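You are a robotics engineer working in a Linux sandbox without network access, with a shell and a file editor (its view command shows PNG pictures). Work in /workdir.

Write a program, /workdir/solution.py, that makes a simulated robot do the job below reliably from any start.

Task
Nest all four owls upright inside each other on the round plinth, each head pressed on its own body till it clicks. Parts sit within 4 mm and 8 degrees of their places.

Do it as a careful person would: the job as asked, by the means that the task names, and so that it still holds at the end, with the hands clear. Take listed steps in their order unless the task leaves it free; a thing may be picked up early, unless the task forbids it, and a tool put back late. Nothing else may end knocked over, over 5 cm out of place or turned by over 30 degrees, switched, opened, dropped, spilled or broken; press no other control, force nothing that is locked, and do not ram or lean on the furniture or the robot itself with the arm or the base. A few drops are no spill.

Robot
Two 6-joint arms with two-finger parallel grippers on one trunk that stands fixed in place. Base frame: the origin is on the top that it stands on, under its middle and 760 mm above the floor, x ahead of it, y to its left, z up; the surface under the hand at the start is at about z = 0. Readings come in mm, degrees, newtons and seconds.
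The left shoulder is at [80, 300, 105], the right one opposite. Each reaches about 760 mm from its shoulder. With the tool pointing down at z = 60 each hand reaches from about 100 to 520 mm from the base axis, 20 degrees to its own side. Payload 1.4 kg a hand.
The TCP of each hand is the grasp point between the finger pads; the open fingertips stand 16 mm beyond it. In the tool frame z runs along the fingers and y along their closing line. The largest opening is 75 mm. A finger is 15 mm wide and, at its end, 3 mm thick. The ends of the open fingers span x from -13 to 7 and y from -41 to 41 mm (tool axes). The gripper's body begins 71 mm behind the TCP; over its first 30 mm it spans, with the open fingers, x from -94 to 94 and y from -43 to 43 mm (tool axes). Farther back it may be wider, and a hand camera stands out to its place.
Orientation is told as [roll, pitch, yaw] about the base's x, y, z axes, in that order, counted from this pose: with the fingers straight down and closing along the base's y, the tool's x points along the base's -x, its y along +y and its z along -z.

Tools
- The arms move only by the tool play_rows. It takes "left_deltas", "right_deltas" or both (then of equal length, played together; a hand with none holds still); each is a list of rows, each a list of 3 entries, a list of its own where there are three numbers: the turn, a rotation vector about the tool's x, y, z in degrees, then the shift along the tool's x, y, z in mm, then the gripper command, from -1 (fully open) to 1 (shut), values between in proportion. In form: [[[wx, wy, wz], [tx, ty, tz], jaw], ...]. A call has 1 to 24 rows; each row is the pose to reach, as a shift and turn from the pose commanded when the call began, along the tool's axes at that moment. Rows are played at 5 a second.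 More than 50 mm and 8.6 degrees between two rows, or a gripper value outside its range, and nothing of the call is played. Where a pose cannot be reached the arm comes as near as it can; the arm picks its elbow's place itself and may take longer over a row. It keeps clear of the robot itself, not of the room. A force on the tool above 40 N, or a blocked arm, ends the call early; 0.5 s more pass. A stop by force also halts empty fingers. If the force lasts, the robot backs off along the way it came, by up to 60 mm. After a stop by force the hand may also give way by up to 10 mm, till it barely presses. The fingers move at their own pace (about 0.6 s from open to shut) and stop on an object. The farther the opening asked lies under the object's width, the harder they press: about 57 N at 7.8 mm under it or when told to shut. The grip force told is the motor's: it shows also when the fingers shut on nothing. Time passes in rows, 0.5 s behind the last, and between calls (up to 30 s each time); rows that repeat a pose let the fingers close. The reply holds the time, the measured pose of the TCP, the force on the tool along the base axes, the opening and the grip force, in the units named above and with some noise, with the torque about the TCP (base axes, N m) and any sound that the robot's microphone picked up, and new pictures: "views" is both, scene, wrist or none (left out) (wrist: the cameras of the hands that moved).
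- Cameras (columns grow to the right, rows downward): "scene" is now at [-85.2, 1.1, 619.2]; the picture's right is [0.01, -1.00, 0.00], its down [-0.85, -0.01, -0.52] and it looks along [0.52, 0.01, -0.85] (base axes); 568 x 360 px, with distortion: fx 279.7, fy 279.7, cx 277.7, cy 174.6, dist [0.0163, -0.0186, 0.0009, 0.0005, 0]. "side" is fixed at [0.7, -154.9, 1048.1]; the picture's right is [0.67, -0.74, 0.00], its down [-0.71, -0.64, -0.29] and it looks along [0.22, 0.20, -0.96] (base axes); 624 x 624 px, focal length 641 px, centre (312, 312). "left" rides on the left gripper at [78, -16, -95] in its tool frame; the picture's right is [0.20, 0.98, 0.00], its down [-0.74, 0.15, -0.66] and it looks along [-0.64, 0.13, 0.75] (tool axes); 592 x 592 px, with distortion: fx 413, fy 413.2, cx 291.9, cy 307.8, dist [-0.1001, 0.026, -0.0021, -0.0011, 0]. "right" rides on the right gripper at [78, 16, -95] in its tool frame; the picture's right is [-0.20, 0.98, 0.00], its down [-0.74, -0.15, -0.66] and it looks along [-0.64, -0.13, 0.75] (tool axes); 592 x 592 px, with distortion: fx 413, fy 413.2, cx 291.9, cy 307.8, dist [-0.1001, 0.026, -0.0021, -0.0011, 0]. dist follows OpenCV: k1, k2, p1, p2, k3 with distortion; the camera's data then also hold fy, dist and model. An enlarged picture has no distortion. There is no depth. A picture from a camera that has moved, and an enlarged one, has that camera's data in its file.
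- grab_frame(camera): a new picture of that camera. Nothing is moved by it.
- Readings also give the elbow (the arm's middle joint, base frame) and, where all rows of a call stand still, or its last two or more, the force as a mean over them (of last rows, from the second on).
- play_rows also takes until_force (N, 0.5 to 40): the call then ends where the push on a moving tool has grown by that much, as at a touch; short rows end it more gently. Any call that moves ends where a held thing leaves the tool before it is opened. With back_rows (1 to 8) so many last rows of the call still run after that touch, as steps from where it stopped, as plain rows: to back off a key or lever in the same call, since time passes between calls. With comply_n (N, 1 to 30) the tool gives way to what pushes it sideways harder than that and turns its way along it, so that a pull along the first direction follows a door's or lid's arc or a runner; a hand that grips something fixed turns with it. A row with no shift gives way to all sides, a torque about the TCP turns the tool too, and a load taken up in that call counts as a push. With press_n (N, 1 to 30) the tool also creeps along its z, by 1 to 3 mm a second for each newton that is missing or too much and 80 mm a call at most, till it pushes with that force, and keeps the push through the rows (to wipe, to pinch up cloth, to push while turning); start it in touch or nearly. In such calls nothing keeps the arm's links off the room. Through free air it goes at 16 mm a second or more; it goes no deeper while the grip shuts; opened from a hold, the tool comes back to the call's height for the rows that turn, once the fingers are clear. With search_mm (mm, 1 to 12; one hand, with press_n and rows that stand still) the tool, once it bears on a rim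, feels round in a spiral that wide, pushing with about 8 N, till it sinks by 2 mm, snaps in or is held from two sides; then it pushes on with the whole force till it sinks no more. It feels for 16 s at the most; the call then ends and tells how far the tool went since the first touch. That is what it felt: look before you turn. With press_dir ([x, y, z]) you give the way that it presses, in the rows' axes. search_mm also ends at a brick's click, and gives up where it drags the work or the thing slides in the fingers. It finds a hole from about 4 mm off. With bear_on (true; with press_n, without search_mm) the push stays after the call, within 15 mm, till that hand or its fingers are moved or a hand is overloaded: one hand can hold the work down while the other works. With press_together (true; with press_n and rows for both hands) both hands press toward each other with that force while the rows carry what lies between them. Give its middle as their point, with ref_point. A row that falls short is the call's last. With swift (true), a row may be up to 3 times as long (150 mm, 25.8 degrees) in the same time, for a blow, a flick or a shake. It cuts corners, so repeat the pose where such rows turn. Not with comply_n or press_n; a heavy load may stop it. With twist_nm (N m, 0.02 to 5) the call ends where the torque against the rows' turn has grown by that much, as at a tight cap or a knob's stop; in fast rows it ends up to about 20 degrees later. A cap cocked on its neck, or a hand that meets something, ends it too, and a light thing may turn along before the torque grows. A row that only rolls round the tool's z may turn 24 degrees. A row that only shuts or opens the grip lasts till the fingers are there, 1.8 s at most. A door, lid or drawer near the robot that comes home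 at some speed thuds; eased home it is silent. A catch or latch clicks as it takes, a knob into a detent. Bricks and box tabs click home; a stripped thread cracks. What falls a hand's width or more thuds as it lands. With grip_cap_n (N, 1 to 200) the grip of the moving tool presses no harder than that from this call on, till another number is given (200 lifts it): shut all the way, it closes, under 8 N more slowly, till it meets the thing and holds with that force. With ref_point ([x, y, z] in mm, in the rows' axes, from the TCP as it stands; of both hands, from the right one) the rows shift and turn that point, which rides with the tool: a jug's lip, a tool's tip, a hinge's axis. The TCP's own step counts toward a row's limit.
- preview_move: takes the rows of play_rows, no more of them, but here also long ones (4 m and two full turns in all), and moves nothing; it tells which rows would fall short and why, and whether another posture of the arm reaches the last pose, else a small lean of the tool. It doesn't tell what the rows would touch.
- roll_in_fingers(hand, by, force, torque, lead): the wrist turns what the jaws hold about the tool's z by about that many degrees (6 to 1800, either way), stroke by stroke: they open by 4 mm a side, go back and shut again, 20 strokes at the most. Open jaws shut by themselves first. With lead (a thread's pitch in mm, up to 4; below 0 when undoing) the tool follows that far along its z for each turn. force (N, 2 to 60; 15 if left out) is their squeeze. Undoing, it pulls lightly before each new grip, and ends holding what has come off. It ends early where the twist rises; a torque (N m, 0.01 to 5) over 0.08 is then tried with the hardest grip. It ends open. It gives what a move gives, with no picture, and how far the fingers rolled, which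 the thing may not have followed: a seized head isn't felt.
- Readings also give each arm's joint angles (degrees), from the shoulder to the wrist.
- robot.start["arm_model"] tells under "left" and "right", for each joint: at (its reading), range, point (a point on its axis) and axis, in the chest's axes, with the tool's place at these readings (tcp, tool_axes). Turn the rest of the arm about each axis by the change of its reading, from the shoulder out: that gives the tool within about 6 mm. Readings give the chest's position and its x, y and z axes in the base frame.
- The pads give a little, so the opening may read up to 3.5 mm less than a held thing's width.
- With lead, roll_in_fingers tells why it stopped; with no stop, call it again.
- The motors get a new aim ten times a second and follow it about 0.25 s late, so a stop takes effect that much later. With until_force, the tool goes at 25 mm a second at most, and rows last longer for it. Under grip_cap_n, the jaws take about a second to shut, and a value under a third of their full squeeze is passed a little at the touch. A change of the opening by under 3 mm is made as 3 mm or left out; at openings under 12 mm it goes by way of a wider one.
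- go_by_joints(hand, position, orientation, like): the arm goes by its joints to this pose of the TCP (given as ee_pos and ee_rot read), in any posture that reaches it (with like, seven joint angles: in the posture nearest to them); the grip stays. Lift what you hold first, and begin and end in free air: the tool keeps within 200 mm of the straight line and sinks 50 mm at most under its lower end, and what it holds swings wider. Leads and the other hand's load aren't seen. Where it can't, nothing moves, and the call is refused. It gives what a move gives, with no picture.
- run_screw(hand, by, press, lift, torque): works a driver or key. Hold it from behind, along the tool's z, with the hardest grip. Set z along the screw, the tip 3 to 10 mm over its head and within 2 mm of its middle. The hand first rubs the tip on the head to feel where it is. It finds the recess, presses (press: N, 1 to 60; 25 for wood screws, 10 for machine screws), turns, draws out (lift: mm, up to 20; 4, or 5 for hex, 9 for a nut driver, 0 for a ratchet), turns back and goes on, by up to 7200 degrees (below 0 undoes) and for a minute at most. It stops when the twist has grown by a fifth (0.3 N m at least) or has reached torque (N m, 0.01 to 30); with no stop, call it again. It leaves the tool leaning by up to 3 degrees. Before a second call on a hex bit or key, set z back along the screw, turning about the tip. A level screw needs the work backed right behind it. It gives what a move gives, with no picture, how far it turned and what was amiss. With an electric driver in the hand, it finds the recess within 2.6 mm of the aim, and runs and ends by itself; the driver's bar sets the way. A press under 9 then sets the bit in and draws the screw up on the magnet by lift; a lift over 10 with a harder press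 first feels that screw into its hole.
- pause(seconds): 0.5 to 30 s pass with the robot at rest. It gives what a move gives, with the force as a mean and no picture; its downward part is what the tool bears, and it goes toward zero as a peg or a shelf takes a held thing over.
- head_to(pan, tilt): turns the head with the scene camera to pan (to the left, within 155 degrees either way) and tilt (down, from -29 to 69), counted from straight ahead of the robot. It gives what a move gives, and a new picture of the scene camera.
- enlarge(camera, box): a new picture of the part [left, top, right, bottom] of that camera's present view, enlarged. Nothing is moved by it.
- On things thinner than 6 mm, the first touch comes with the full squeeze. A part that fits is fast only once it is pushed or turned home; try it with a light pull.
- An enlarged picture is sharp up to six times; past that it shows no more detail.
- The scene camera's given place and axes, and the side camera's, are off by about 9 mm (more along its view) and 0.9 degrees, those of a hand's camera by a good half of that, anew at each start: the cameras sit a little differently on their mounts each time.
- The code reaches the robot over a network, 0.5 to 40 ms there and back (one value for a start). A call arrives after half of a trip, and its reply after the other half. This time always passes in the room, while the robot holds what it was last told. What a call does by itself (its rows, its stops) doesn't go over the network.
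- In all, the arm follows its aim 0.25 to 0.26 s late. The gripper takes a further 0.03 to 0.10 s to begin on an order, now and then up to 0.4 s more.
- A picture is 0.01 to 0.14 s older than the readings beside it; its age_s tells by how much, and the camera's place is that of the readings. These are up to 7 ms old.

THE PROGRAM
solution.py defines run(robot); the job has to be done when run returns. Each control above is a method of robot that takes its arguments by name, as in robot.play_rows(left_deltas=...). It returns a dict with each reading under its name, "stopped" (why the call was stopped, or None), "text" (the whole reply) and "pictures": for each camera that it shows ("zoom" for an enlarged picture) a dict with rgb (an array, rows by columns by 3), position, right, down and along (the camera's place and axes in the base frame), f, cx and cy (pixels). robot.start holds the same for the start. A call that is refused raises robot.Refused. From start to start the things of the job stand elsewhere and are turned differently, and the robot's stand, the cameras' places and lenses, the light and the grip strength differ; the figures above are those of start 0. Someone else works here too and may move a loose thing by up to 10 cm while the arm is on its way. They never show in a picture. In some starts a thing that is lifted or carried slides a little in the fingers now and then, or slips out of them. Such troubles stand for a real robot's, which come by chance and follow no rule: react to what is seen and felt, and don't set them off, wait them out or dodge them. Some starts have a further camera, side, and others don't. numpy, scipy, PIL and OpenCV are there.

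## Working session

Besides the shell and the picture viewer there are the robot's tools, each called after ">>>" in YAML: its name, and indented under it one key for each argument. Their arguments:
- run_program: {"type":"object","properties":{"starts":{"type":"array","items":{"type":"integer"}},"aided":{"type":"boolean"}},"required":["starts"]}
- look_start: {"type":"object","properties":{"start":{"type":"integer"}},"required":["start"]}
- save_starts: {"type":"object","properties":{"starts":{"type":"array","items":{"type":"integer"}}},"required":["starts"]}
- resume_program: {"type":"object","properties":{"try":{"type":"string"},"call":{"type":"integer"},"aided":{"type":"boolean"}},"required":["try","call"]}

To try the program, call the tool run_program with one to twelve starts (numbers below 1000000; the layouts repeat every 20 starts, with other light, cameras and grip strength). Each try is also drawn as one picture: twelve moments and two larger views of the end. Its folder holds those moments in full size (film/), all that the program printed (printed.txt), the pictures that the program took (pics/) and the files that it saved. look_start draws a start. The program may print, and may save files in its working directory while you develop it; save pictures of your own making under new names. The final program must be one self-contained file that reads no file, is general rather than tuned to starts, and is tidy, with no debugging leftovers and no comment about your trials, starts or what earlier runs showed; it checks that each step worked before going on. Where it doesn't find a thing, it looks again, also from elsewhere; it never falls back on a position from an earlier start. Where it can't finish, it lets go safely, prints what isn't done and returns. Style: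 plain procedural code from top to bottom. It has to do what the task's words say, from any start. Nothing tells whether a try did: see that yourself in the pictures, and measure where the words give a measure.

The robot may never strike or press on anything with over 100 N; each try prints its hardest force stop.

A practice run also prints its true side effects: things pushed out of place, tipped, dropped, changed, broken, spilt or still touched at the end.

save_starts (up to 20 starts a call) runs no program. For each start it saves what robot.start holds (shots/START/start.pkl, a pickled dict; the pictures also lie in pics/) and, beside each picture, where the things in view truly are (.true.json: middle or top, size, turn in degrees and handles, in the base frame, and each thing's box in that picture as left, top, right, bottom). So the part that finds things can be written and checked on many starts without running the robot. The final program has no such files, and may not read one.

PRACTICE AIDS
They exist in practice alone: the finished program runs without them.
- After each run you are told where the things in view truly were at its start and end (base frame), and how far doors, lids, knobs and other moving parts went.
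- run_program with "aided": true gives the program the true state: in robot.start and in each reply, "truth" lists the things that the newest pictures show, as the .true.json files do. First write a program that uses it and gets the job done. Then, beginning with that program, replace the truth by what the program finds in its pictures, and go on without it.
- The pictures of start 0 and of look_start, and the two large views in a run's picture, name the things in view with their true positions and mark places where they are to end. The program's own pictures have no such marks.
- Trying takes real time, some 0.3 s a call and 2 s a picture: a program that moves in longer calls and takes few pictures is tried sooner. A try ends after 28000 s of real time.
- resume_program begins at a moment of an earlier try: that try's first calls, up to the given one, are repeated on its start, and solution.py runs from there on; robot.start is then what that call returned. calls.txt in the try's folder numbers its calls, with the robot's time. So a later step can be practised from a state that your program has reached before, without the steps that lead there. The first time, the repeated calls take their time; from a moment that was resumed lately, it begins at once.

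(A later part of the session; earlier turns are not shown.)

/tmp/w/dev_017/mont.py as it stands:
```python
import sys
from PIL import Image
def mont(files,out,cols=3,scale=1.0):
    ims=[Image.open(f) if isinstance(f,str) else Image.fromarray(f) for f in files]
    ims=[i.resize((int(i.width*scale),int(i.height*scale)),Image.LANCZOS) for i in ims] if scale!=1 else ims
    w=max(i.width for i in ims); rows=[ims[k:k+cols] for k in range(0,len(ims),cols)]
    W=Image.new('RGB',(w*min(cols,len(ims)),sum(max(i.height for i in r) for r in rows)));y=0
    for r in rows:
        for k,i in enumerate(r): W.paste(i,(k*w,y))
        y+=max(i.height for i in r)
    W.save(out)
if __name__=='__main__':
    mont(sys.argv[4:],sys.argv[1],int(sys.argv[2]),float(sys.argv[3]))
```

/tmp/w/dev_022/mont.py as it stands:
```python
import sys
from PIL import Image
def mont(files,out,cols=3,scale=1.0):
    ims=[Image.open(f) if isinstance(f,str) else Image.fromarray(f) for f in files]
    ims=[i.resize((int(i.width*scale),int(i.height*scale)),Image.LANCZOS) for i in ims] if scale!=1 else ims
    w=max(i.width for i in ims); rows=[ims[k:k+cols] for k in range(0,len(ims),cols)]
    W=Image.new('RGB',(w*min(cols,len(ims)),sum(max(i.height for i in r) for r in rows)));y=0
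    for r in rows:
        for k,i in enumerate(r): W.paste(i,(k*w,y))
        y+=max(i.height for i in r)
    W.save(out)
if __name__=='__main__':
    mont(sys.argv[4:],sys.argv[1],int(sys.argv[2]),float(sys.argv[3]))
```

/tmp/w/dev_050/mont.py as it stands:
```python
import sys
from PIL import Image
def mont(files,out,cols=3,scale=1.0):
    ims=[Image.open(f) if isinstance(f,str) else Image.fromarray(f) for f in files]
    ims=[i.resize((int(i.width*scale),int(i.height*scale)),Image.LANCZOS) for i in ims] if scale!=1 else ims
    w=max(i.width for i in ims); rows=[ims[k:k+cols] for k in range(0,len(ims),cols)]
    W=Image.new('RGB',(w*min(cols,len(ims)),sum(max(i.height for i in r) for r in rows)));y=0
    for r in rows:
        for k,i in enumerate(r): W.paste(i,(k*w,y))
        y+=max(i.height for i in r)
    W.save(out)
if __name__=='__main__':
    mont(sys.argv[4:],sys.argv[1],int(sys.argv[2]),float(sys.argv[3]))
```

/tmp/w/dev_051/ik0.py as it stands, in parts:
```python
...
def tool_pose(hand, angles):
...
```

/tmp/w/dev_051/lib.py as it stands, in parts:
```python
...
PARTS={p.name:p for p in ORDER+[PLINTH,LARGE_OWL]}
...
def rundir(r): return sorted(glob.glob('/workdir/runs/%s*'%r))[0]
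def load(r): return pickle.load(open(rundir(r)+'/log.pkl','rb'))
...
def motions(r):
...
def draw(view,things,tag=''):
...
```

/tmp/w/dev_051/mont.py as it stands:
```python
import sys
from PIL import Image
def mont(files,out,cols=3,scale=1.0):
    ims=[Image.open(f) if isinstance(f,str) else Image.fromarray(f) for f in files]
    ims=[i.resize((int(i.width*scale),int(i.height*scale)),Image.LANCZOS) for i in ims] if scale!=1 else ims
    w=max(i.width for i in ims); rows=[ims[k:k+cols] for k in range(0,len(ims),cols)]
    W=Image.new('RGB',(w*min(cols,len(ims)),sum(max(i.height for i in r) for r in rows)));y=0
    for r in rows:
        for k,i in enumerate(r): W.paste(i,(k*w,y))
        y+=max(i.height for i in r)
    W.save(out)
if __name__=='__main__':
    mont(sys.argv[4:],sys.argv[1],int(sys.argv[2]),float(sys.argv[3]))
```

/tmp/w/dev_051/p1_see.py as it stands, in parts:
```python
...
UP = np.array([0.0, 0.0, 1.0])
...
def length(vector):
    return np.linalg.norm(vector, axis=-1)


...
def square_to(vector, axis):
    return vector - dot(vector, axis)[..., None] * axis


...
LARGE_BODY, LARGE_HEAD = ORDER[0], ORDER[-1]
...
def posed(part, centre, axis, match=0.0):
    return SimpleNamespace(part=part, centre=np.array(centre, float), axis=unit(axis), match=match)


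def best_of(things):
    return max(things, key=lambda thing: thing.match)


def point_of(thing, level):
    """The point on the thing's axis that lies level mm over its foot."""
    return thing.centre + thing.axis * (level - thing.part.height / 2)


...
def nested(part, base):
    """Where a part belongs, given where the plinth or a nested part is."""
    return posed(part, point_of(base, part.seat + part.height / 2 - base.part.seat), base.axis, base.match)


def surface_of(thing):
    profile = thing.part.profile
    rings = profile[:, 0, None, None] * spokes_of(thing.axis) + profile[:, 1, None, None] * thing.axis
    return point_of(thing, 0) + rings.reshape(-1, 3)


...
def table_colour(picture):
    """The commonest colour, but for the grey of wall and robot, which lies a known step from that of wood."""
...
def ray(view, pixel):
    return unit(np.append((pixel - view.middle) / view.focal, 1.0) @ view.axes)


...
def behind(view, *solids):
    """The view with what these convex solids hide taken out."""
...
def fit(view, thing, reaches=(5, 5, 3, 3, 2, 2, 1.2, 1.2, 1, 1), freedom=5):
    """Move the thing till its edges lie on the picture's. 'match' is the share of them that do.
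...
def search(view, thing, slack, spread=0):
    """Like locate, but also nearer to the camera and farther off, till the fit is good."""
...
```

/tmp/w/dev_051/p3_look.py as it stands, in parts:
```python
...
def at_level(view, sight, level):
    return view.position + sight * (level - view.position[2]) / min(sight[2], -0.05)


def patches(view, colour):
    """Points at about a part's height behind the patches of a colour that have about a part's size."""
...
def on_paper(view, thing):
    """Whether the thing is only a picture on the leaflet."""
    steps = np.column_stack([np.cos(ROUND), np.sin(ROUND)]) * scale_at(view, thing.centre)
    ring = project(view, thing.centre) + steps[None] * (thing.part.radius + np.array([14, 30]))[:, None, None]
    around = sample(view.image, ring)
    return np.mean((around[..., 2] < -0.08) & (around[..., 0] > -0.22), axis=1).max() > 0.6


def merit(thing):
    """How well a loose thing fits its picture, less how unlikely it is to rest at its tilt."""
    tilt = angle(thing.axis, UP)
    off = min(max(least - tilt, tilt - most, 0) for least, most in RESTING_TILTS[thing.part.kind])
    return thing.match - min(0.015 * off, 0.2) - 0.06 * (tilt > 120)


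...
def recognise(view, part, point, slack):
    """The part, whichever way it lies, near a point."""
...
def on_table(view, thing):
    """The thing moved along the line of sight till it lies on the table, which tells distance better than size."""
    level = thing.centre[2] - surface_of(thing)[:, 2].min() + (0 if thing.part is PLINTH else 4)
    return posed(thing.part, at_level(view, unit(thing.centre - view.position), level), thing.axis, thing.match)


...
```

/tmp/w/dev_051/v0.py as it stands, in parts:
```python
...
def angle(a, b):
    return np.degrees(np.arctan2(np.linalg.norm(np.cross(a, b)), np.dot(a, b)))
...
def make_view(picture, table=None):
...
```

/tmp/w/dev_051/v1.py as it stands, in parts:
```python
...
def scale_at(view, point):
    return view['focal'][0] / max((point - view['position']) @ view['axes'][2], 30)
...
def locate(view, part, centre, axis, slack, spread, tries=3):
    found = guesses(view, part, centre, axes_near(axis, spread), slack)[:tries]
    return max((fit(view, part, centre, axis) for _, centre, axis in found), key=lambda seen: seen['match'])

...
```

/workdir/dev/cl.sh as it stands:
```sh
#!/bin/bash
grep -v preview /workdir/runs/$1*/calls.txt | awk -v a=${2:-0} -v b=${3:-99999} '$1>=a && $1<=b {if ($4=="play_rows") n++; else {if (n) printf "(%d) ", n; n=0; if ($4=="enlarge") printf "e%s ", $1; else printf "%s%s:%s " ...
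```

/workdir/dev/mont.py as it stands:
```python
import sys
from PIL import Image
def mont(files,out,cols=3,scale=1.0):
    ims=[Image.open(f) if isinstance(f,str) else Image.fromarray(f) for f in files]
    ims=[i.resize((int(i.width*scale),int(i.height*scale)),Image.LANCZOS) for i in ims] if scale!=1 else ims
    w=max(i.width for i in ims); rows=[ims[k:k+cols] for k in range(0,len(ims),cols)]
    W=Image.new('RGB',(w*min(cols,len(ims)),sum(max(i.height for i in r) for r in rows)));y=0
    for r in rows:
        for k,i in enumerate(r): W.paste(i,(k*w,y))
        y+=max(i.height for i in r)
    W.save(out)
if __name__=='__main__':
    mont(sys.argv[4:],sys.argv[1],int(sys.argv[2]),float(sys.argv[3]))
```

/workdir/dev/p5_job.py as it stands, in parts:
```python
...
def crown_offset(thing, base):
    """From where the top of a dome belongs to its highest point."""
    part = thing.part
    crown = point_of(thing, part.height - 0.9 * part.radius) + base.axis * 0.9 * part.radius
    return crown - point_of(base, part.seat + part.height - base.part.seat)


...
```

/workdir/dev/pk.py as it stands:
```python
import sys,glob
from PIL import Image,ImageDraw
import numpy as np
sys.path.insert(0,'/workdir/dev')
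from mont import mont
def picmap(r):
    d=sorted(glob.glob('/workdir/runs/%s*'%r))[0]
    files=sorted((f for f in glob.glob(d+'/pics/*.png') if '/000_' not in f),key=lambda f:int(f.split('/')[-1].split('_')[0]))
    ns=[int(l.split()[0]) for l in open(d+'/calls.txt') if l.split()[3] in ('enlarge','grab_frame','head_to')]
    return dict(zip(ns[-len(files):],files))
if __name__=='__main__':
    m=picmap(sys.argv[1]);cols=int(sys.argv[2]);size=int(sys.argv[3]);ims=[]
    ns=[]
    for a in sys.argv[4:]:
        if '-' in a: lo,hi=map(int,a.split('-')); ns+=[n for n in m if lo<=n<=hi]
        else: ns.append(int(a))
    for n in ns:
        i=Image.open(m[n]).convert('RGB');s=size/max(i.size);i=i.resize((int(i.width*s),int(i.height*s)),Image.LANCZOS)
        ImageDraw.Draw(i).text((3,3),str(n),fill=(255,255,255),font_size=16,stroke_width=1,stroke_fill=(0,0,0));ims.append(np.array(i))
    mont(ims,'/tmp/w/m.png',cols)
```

View /tmp/w/m.png

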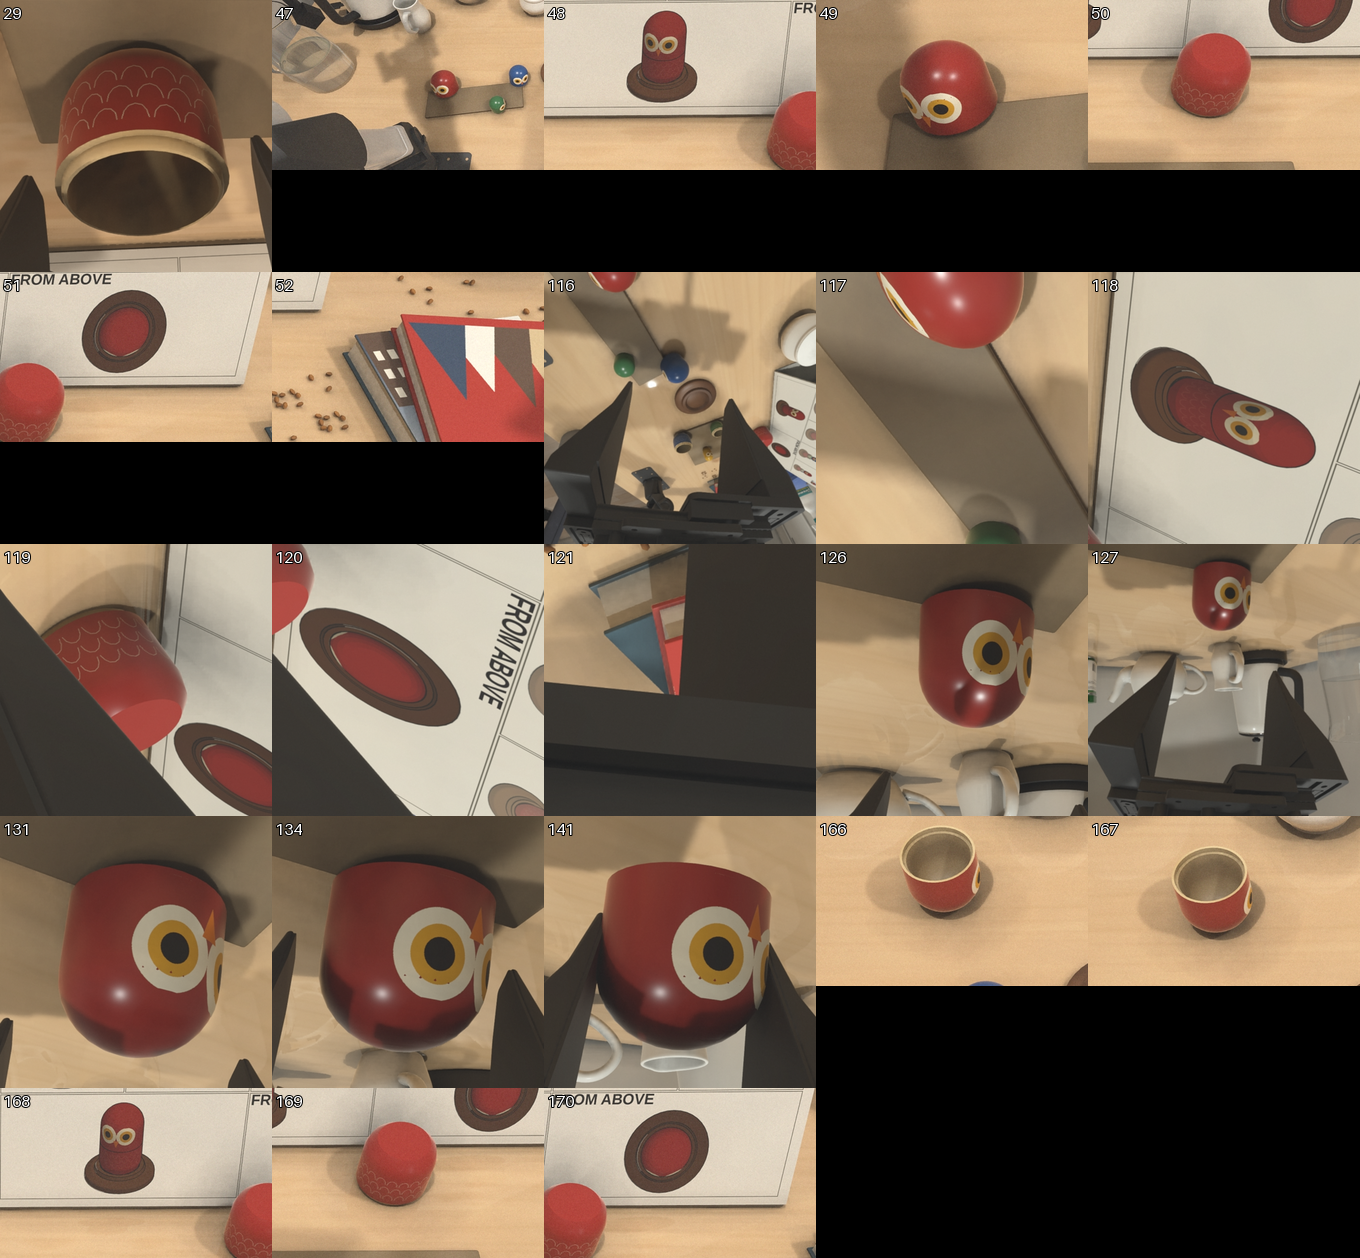

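```bash
cd /workdir/dev; cat >> lib.py <<'E'
sys.path.insert(0,'/workdir/dev')
from pk import picmap
from mont import mont
def picture_of(r,n,maps={}):
    if r not in maps: maps[r]=picmap(r)
    f=maps[r][n];p=json.load(open(f[:-4]+'.json'));p['rgb']=cv2.imread(f)[...,::-1];return p
def plain_view(r,n,table_from):
    t=picture_of(r,table_from) if isinstance(table_from,int) else dict(rgb=cv2.imread(rundir(r)+'/pics/000_%s.png'%table_from)[...,::-1])
    return make_view(picture_of(r,n),table_colour(t))
def middle_point(v,z=25): return at_level(v,ray(v,np.array(v.free.shape[::-1])/2),z)
E
cat > /tmp/w/s6.py <<'E'
exec(open('/workdir/dev/lib.py').read())
r='051_start3000';ims=[]
for n,t in ((49,44),(50,44),(166,162),(169,162),(117,'left')):
    v=plain_view(r,n,t);p=middle_point(v)
    if n==117: p=patches(plain_view(r,116,'left'),'red')[0]
    for part in (LARGE_BODY,LARGE_HEAD):
        s=recognise(v,part,p,25);pl=on_table(v,s)
        print(n,part.name,pl.centre,'tilt %.0f m %.2f merit %.2f far %.2f'%(angle(s.axis,UP),s.match,merit(s),length(s.centre-v.position)/length(pl.centre-v.position)),on_paper(v,pl))
        ims.append(draw(v,[s],'%d %s %.2f'%(n,part.kind,s.match)))
mont(ims,'/tmp/w/m.png',4,0.6)
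E
python /tmp/w/s6.py
```

```text
49 large body [257.05 275.87  25.52] tilt 177 m 0.56 merit 0.50 far 1.00 False
49 large head [254.32 272.9   38.14] tilt 17 m 0.82 merit 0.82 far 1.02 False
50 large body [ 455.3  -237.11   24.74] tilt 179 m 0.63 merit 0.57 far 1.00 False
50 large head [ 454.12 -236.55   31.84] tilt 2 m 0.80 merit 0.80 far 1.01 False
166 large body [413.12 142.59  28.78] tilt 2 m 0.58 merit 0.58 far 1.00 False
166 large head [406.36 141.    31.  ] tilt 179 m 0.82 merit 0.76 far 1.01 False
169 large body [ 441.16 -231.14   34.84] tilt 96 m 0.62 merit 0.62 far 1.03 False
169 large head [ 451.88 -235.61   33.87] tilt 6 m 0.77 merit 0.77 far 1.02 False
117 large body [276.39 269.92  28.98] tilt 169 m 0.79 merit 0.73 far 1.04 False
117 large head [277.41 268.61  37.08] tilt 14 m 0.81 merit 0.81 far 1.07 False
```

View /tmp/w/m.png

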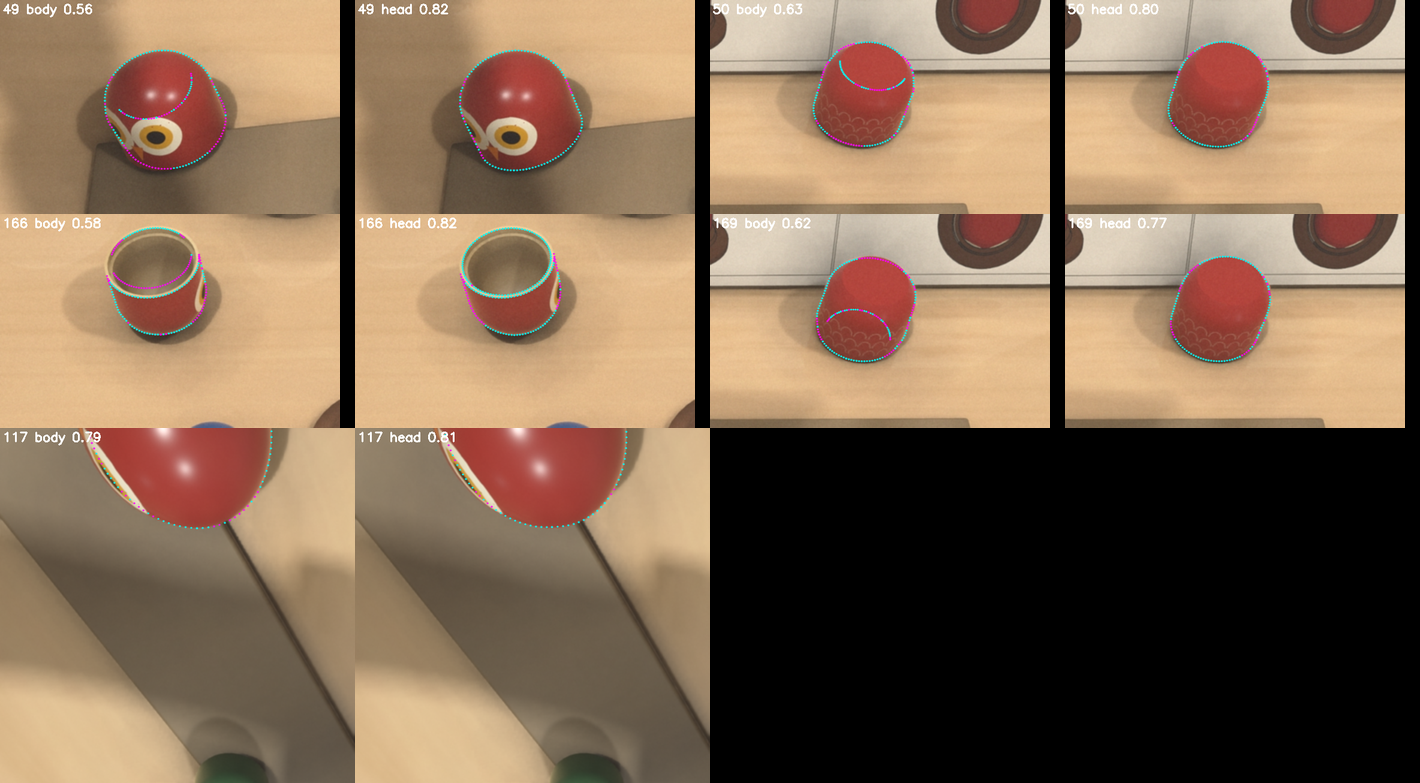

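```bash
cd /workdir/dev; cat > /tmp/w/s7.py <<'E'
exec(open('/workdir/dev/lib.py').read())
r='051_start3000';ims=[]
for n,t in ((126,'left'),(244,'right'),(375,'right'),(516,'right'),(520,'right')):
    v=plain_view(r,n,t);p=middle_point(v)
    for part in (LARGE_BODY,LARGE_HEAD):
        s=recognise(v,part,p,35);pl=on_table(v,s)
        print(n,part.name,pl.centre,'tilt %.0f m %.2f merit %.2f far %.2f'%(angle(s.axis,UP),s.match,merit(s),length(s.centre-v.position)/length(pl.centre-v.position)),on_paper(v,pl))
        ims.append(cv2.resize(draw(v,[s],'%d %s %.2f'%(n,part.kind,s.match)),(340,340),interpolation=cv2.INTER_AREA))
for n,t in ((50,44),(169,162)):
    v=plain_view(r,n,t);h=recognise(v,LARGE_HEAD,middle_point(v),25)
    for ax in (-h.axis,-UP):
      for fr in (3,5):
        s=fit(v,posed(LARGE_BODY,h.centre,ax),freedom=fr);print(n,fr,s.centre,s.axis,s.match,scale_at(v,s.centre))
    ims.append(cv2.resize(draw(v,[s])[50:270,150:370],(340,340)))
mont(ims,'/tmp/w/m.png',4)
E
python /tmp/w/s7.py
```

```text
126 large body [242.78 277.18  35.41] tilt 30 m 0.27 merit 0.27 far 1.28 False
126 large head [258.87 286.74  38.32] tilt 17 m 0.95 merit 0.95 far 1.03 False
244 large body [ 403.91 -256.77   35.78] tilt 65 m 0.41 merit 0.41 far 1.37 False
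244 large head [ 400.9  -255.44   37.75] tilt 79 m 0.42 merit 0.42 far 1.37 False
375 large body [ 415.86 -253.66   33.49] tilt 87 m 0.44 merit 0.44 far 1.20 False
375 large head [ 401.68 -255.8    43.61] tilt 46 m 0.41 merit 0.21 far 1.34 False
516 large body [ 429.57 -263.78   33.04] tilt 90 m 0.43 merit 0.43 far 1.19 False
516 large head [ 431.02 -259.92   32.84] tilt 116 m 0.19 merit 0.19 far 1.23 False
520 large body [ 449.3  -246.34   33.98] tilt 83 m 0.30 merit 0.30 far 0.88 False
520 large head [ 460.68 -240.33   39.79] tilt 22 m 0.41 merit 0.35 far 0.78 False
50 3 [ 458.24 -238.56   20.76] [ 0.03 -0.01 -1.  ] 0.4839315344125881 2.537532222415042
50 5 [ 456.95 -237.83   22.91] [-0.02 -0.01 -1.  ] 0.6347680566740562 2.545565407573788
50 3 [ 455.63 -237.27   24.5 ] [ 0.  0. -1.] 0.474866227274522 2.5521421967403386
50 5 [ 459.37 -239.     19.77] [-0.14  0.03 -0.99] 0.5356399694305792 2.532971082732648
169 3 [ 457.7  -238.34   21.58] [ 0.09 -0.04 -0.99] 0.4737372314295464 2.541396286070428
169 5 [ 457.26 -238.1    22.49] [-0.02 -0.   -1.  ] 0.6247951331051571 2.5446040820881777
169 3 [ 459.48 -239.07   19.71] [ 0.  0. -1.] 0.4742449949992049 2.5333148851534966
169 5 [ 457.06 -238.01   22.74] [-0.02 -0.01 -1.  ] 0.6089548922661103 2.5456247965965533
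```

View /tmp/w/m.png

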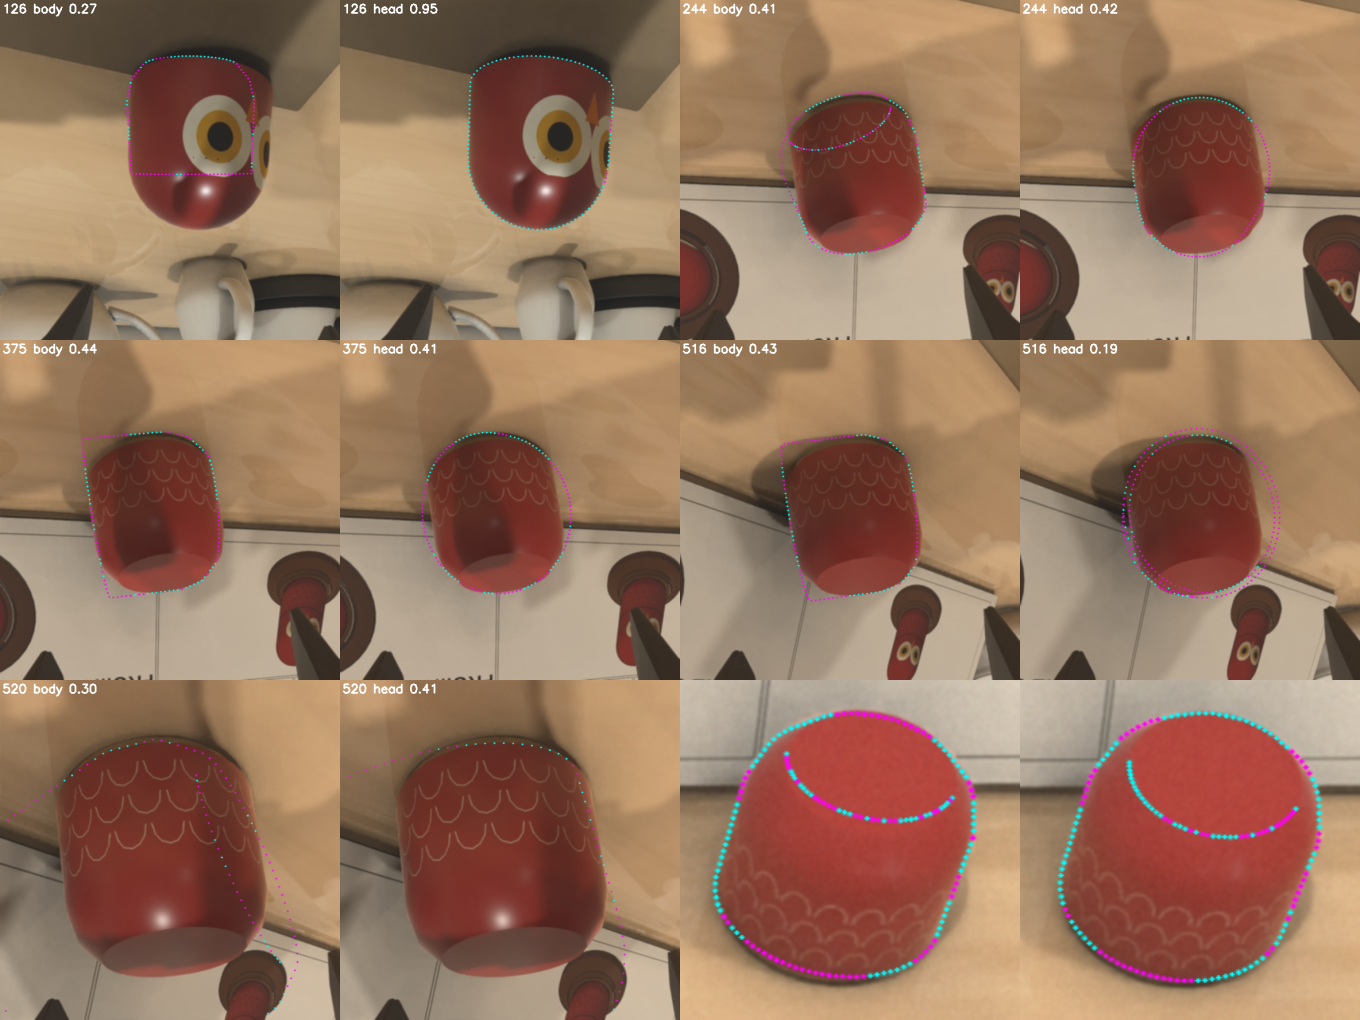

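```bash
cd /workdir; python dev/pk.py 051_start3000 5 272 802 820 825 829 833 848 853 857 862 885 890 894 899 903 928; cp /tmp/w/m.png /tmp/w/m2.png; dev/cl.sh 051_start3011 190 480| cut -c1-400
```

```text
(1) e191 (2) e197 (1) e199 (3) e203 (1) e205 (4) e210 (4) e216 (1) 219:go 
184s 220:he e221 e222 e223 e224 (1) e229 (1) e233 (2) e236 (6) e243 (2) e249 (1) e251 (5) e257 (8) e266 (2) e269 (4) e275 (1) e280 (1) e285 (1) e289 (3) e293 (8) 304:go 
245s 305:he e306 e307 e308 (2) e312 (1) e318 (1) e328 (1) e332 (3) e336 (8) 347:go 
279s 348:he e349 e350 e351 
284s 352:he e353 e354 e355 
288s 356:he e357 e358 e359 360:gr e361 e362 e363 (1) 366:gr (1) 369:gr (1) 372:gr (1) 375:gr e376 (1) 379:gr (1) 382:gr e383 (2) 388:go (1) 391:gr (1) 394:gr (1) 397:gr e398 (1) 401:gr (1) 404:gr (1) 407:gr (1) e410 (2) e413 (1) e415 (13) e430 (1) 433:go 
364s 434:he e435 e436 e437 e438 (1) e443 (1) e447 (4) e452 (4) e457 (2) e463 (1) e465 (5) e471 (4) e476 (2) e479 
```

View /tmp/w/m2.png

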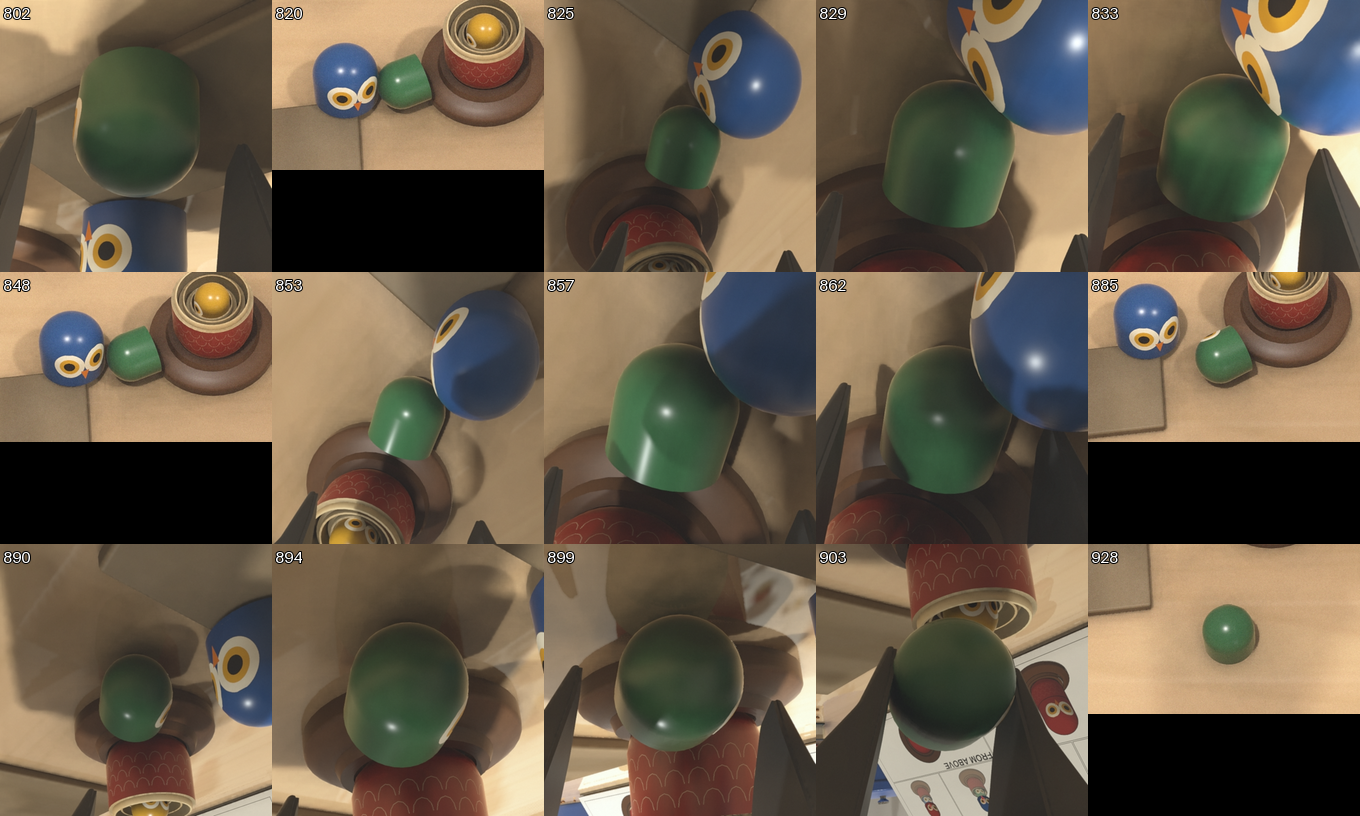

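```bash
cd /workdir; python dev/pk.py 051_start3011 4 340 243 249 251 257 266 269 275 280 293 312 336 410
```

```text
(no output)
```

View /tmp/w/m.png

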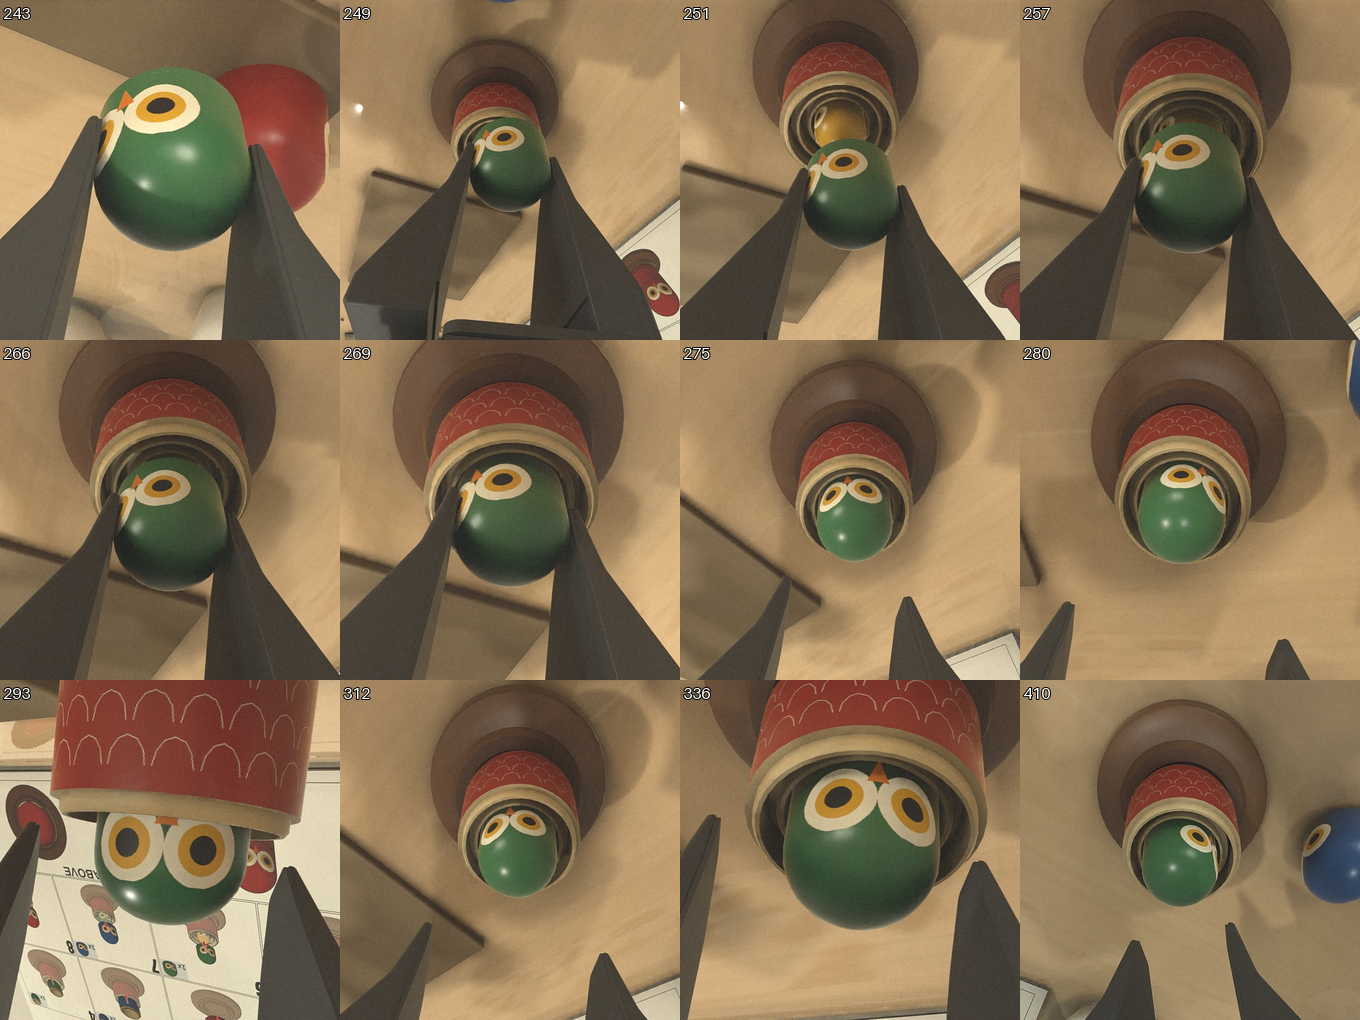

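```bash
cd /workdir/dev; cat > /tmp/w/s8.py <<'E'
exec(open('/workdir/dev/lib.py').read())
r='051_start3011';ims=[];P=PARTS['small head']
for n in (266,269,275,280,312,410):
    v=plain_view(r,n,'left' if n<400 else 'right')
    b=search(v,posed(LARGE_BODY,[301,10,37],UP),30)
    v2=SimpleNamespace(**vars(v));v2.bodies=[b]
    s=best_of([fit(v2,nested(P,b)),locate(v2,nested(P,b),15,30),fit(v2,posed(P,nested(P,b).centre+8*UP,b.axis))])
    b=fit(behind(v,surface_of(s)[surface_of(s)[:,2]>point_of(b,46)[2]]),b)
    off=point_of(s,0)-point_of(b,-13)
    print(n,'foot %.1f'%(off@b.axis),square_to(off,b.axis),'tilt %.1f'%angle(s.axis,b.axis),s.axis-b.axis,s.match,b.match,'crown',crown_offset(s,b))
    ims.append(draw(v,[s,b],str(n)))
mont(ims[:3],'/tmp/w/m.png',3,0.9)
E
python /tmp/w/s8.py; grep -A32 "===== small head" ../runs/050_start2149/trace.txt | cut -c1-150 | tail -24; grep -h -B3 "===== small head" ../runs/050_start2149/trace.txt; for r in ../runs/050_*; do sed -n '/===== small head/,/inspect/p' $r/trace.txt | grep "nest foot\|inspect" | tail -2 | cut -c1-70 | tr '\n' ' '; echo; done
```

```text
266 foot 64.4 [-1.03  0.27  0.02] tilt 0.7 [ 0.01  0.01 -0.  ] 0.8496764337314942 0.9371405485554316 crown [-0.58  0.45 15.38]
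269 foot 52.1 [ 0.17 -0.92 -0.01] tilt 0.6 [ 0.    0.01 -0.  ] 0.8066812463612211 0.9246203943774624 crown [ 0.25 -0.74  3.1 ]
275 foot 53.8 [ 0.62 -3.12  0.01] tilt 21.5 [-0.2   0.31 -0.07] 0.7668929084444732 0.939596986080957 crown [-2.74  2.43  3.64]
280 foot 52.0 [ 1.52 -2.1  -0.01] tilt 12.5 [-0.15  0.15 -0.02] 0.7771867432532199 0.9835327185410949 crown [-1.13  0.64  2.6 ]
312 foot 53.8 [ 1.86 -0.89 -0.05] tilt 19.1 [-0.29  0.16 -0.05] 0.6300303643721572 0.9680584157548693 crown [-3.06  2.08  3.91]
410 foot 53.1 [ 4.06  0.03 -0.04] tilt 18.7 [-0.3  -0.12 -0.05] 0.762902779143346 0.9828425114404532 crown [-1.18 -2.11  3.18]
303 pinch miss [0.69 -0.35 0.23]
306    follow small head [214.8 191.1 118.0] [-0.03 0.01 1.00] m 0.93
306 held [-0.1 0.2 9.9] [-0.15 0.01 -0.99] open 34.80
312    nest foot 99.8 off [-8.6 28.5] tilt 2.5 m 0.88 0.95 base [300.7 -48.1 41.6] [-0.03 0.03]
314    nest foot 87.9 off [1.3 -0.4] tilt 2.3 m 0.90 0.95 base [300.6 -49.0 43.2] [-0.04 0.04]
316    nest foot 80.6 off [0.9 -2.2] tilt 3.8 m 0.91 0.96 base [300.3 -47.4 41.8] [-0.03 0.03]
318 steer to 70 by [-2.1 2.3 -10.5]
319    nest foot 70.5 off [-1.4 0.7] tilt 2.1 m 0.92 0.95 base [300.6 -47.8 41.3] [-0.03 0.03]
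320 steer to 64 by [0.2 -0.6 -6.4]
321    nest foot 64.4 off [-0.03 -0.93] tilt 1.8 m 0.95 0.94 base [299.1 -46.9 40.7] [-0.03 0.03]
328 steer to 64 by [-1.1 1.0 -0.3]
329    nest foot 64.2 off [-1.1 0.5] tilt 1.4 m 0.94 0.92 base [299.1 -46.9 41.1] [-0.03 0.03]
332 steer to 53.88 by [-0.0 -0.4 -10.2]
333    nest foot 52.9 off [-0.49 -0.09] tilt 0.5 m 0.86 0.88 base [298.3 -46.7 41.1] [-0.03 0.03]
342    seat foot 13.5 off [-0.72 -0.31] tilt 0.3 m 0.97 0.85 base [293.8 -48.1 4.8] [0.05 0.01]
342    inspect seated 0 foot 55.3 off [-4.4 -3.2] tilt 0.0 m 0.78 0.97 base [294.5 -48.0 33.2] [0.05 0.02]
342    loose seated 0 foot 55.3 off [-4.4 -3.2] tilt 0.0 m 0.78 0.97 base [294.5 -48.0 33.2] [0.05 0.02]
344 grip right cost 4.6 + 0.8 lean 4 q [45.0 24.0 86.0 69.0 90.0 15.0] [47.0 22.0 88.0 65.0 90.0 2.0]  [293.1 -48.4 66.2] [-0.00 -0.00 1.00]
347    again small head [293.3 -50.5 67.9] [-0.27 -0.03 0.96] m 0.73
351    follow small head [297.3 -48.3 62.4] [-0.37 -0.04 0.93] m 0.76
354    follow small head [300.8 -48.2 61.7] [-0.34 -0.03 0.94] m 0.58
355 pinch miss [0.72 -0.27 -0.59]
356 TROUBLE the fingers did not close on the small head
370    seat foot 13.4 off [0.39 -0.81] tilt 0.1 m 0.95 0.91 base [294.9 -48.9 4.8] [0.05 0.01]
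281    inspect seated 1 foot 25.0 off [-0.04 0.67] tilt 0.0 m 0.87 0.96 base [295.3 -48.2 33.8] [0.05 0.02]
281    play medium body [-0.55 0.48 0.02] 1.00
281    play small body [-1.2 0.1 0.1] 0.77
281 ===== small head 234.10
360    nest foot 55.6 off [-0.43 -0.74] tilt 2.0 m 0.97 0.91 base [295 369    inspect seated 1 foot 51.3 off [-1.5 -0.8] tilt 0.0 m 0.87 0.98 
443    nest foot 56.1 off [0.74 0.54] tilt 0.7 m 0.95 0.88 base [300.5 449    inspect seated 1 foot 50.7 off [0.12 0.52] tilt 0.0 m 0.92 0.97 
277    nest foot 57.2 off [-1.0 -0.0] tilt 1.0 m 0.91 0.91 base [306.3 283    inspect seated 1 foot 50.3 off [0.64 0.96] tilt 0.0 m 0.99 0.94 
374    nest foot 55.2 off [-0.08 -0.73] tilt 2.1 m 0.81 0.83 base [251 383    inspect seated 1 foot 52.2 off [-2.0 0.0] tilt 0.0 m 0.81 0.97  
356    nest foot 54.7 off [-0.48 0.66] tilt 0.3 m 0.81 0.90 base [251. 365    inspect seated 1 foot 51.7 off [-0.9 -1.2] tilt 0.0 m 0.84 0.98 
282    nest foot 53.1 off [0.50 -0.70] tilt 0.9 m 0.84 0.92 base [244. 291    inspect seated 1 foot 51.3 off [-0.1 -1.7] tilt 0.0 m 0.87 0.98 
263    nest foot 56.5 off [-0.1 -1.2] tilt 0.9 m 0.93 0.90 base [302.9 272    inspect seated 1 foot 52.7 off [-3.7 -1.0] tilt 0.0 m 0.88 0.97 
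293    nest foot 57.5 off [-0.2 -1.1] tilt 1.0 m 0.90 0.91 base [297.0 302    inspect seated 1 foot 51.5 off [-0.91 -0.99] tilt 0.0 m 0.90 0. 
363    nest foot 58.5 off [0.5 -1.0] tilt 0.9 m 0.88 0.89 base [258.4  372    inspect seated 1 foot 51.7 off [-0.8 -1.0] tilt 0.0 m 0.89 0.97 
333    nest foot 52.9 off [-0.49 -0.09] tilt 0.5 m 0.86 0.88 base [298 342    inspect seated 0 foot 55.3 off [-4.4 -3.2] tilt 0.0 m 0.78 0.97 
423    nest foot 53.8 off [0.24 -0.94] tilt 0.8 m 0.93 0.88 base [254. 432    inspect seated 1 foot 51.0 off [-0.52 0.06] tilt 0.0 m 0.74 0.9 
397    nest foot 54.8 off [1.7 -0.3] tilt 1.2 m 0.87 0.86 base [256.1  406    inspect seated 1 foot 52.0 off [-0.91 -0.65] tilt 0.0 m 0.74 0. 
```

View /tmp/w/m.png

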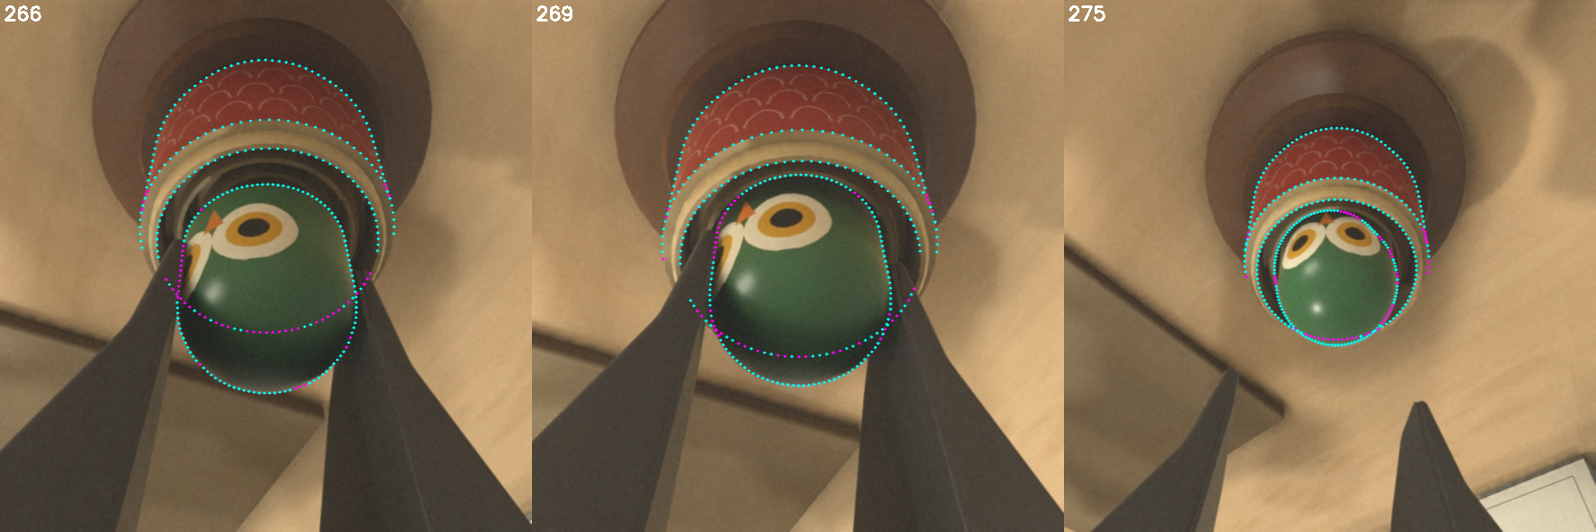

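```bash
cd /workdir/dev; cat > /tmp/w/s9.py <<'E'
exec(open('/workdir/dev/lib.py').read())
p=picture_of('051_start3011',269);print('3011 cam right',p['right'],p['position'])
for r,a in (('050_start2149',333),('050_start2085',263),('050_start2064',282),('050_start2170',423),('050_start2022',374)):
  print(r)
  for m in motions(r):
    if a-1<=m.n<=a+3:
        P,R=tool_pose(m.hand,m.q1);P0,_=tool_pose(m.hand,m.q0)
        print(m.n,m.hand,'moved',R.T@(P-P0),'y',R[:,1],'aim-now',m.a1-m.q1,m.rep[m.hand+'_opening'],m.rep[m.hand+'_wrist_force'])
E
python /tmp/w/s9.py
```

```text
3011 cam right [0.8908, 0.4543, -0.0033] [262.9, 85.2, 175.2]
050_start2149
332 left moved [1.1  0.37 0.05] y [0.87 0.5  0.02] aim-now [-0.07  0.04  0.01  0.34  0.18  0.03] 34.8 [-0.2, -0.9, 0.0]
334 left moved [ 0.35 -0.39  0.01] y [0.87 0.5  0.02] aim-now [-0.09  0.    0.01  0.05  0.07 -0.03] 34.8 [-1.2, 0.9, -1.2]
335 left moved [ 0.09  0.41 -0.11] y [0.87 0.5  0.02] aim-now [0.01 0.02 0.02 0.02 0.2  0.06] 40.8 [-0.6, -0.3, 0.8]
336 left moved [-12.61   1.53 -37.62] y [0.86 0.5  0.03] aim-now [ 0.04 -0.48 -0.37  0.2  -0.04  0.01] 40.8 [0.8, -1.3, 0.3]
050_start2085
262 left moved [-0.    0.36 -0.09] y [0.86 0.5  0.02] aim-now [ 0.09  0.05  0.03  0.68  0.06 -0.01] 35.0 [-0.9, 1.3, 0.4]
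264 left moved [-0.11 -0.05 -0.07] y [0.86 0.5  0.03] aim-now [-0.    0.02  0.05  0.12 -0.08 -0.05] 35.0 [1.1, 0.4, 0.1]
265 left moved [-0.01 -0.14  0.1 ] y [0.87 0.5  0.03] aim-now [-0.02  0.01  0.04  0.14 -0.06  0.03] 41.0 [-0.3, 0.3, 0.0]
266 left moved [-14.6    1.86 -36.44] y [0.86 0.5  0.04] aim-now [ 0.   -0.74 -0.05 -0.03 -0.18 -0.07] 41.0 [2.1, -0.6, -0.6]
050_start2064
281 left moved [ 1.45 -0.71 11.71] y [0.87 0.5  0.  ] aim-now [-0.1   0.47  0.12 -0.32 -0.11 -0.04] 34.7 [-1.1, 2.1, -0.1]
283 left moved [ 0.15  0.6  -0.35] y [0.87 0.5  0.  ] aim-now [ 0.03  0.31  0.   -0.16 -0.04  0.05] 34.7 [-1.0, 1.8, -0.3]
284 left moved [-0.02 -0.36  0.01] y [0.87 0.5  0.  ] aim-now [ 0.02  0.31  0.01 -0.15  0.06  0.04] 40.6 [0.3, 0.6, -0.5]
285 left moved [-14.28  -0.17 -36.52] y [ 0.87  0.5  -0.01] aim-now [ 0.01 -0.88  0.18  0.06 -0.05 -0.03] 40.6 [0.3, -2.3, 0.1]
050_start2170
422 left moved [-1.35 -1.14 -1.16] y [ 0.87  0.5  -0.  ] aim-now [-0.05 -0.67 -0.22  0.25 -0.3  -0.07] 34.4 [0.5, -1.6, -0.1]
424 left moved [0.14 0.   0.48] y [ 0.87  0.5  -0.  ] aim-now [-0.02 -0.4  -0.01  0.04 -0.1  -0.03] 34.4 [0.3, -1.5, -0.1]
425 left moved [-0.05  0.09  0.01] y [ 0.87  0.5  -0.  ] aim-now [-0.01 -0.27 -0.23  0.24 -0.11 -0.02] 41.6 [0.7, -1.7, 0.1]
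426 left moved [-13.27  -0.43 -34.11] y [ 0.87  0.5  -0.01] aim-now [ 0.01 -1.14  0.2  -0.19  0.05  0.06] 41.6 [1.8, -2.8, 0.8]
050_start2022
373 left moved [-1.79  0.11  0.81] y [ 0.85  0.53 -0.06] aim-now [ 0.06  0.66  0.21 -0.27  0.71 -0.02] 34.7 [-0.3, 0.2, 0.9]
375 left moved [-0.03 -0.24 -0.18] y [ 0.85  0.53 -0.07] aim-now [ 0.08  0.3   0.1  -0.13  0.27 -0.16] 34.7 [-0.7, -0.1, -0.7]
376 left moved [ 0.02 -0.58  0.04] y [ 0.85  0.53 -0.07] aim-now [ 0.08  0.3   0.09 -0.11  0.49 -0.06] 41.0 [-0.7, -0.5, -0.2]
377 left moved [-12.99  -3.46 -35.01] y [ 0.85  0.52 -0.08] aim-now [ 0.12 -1.17  0.26 -0.41  0.38 -0.23] 41.0 [1.5, -2.1, 0.4]
```

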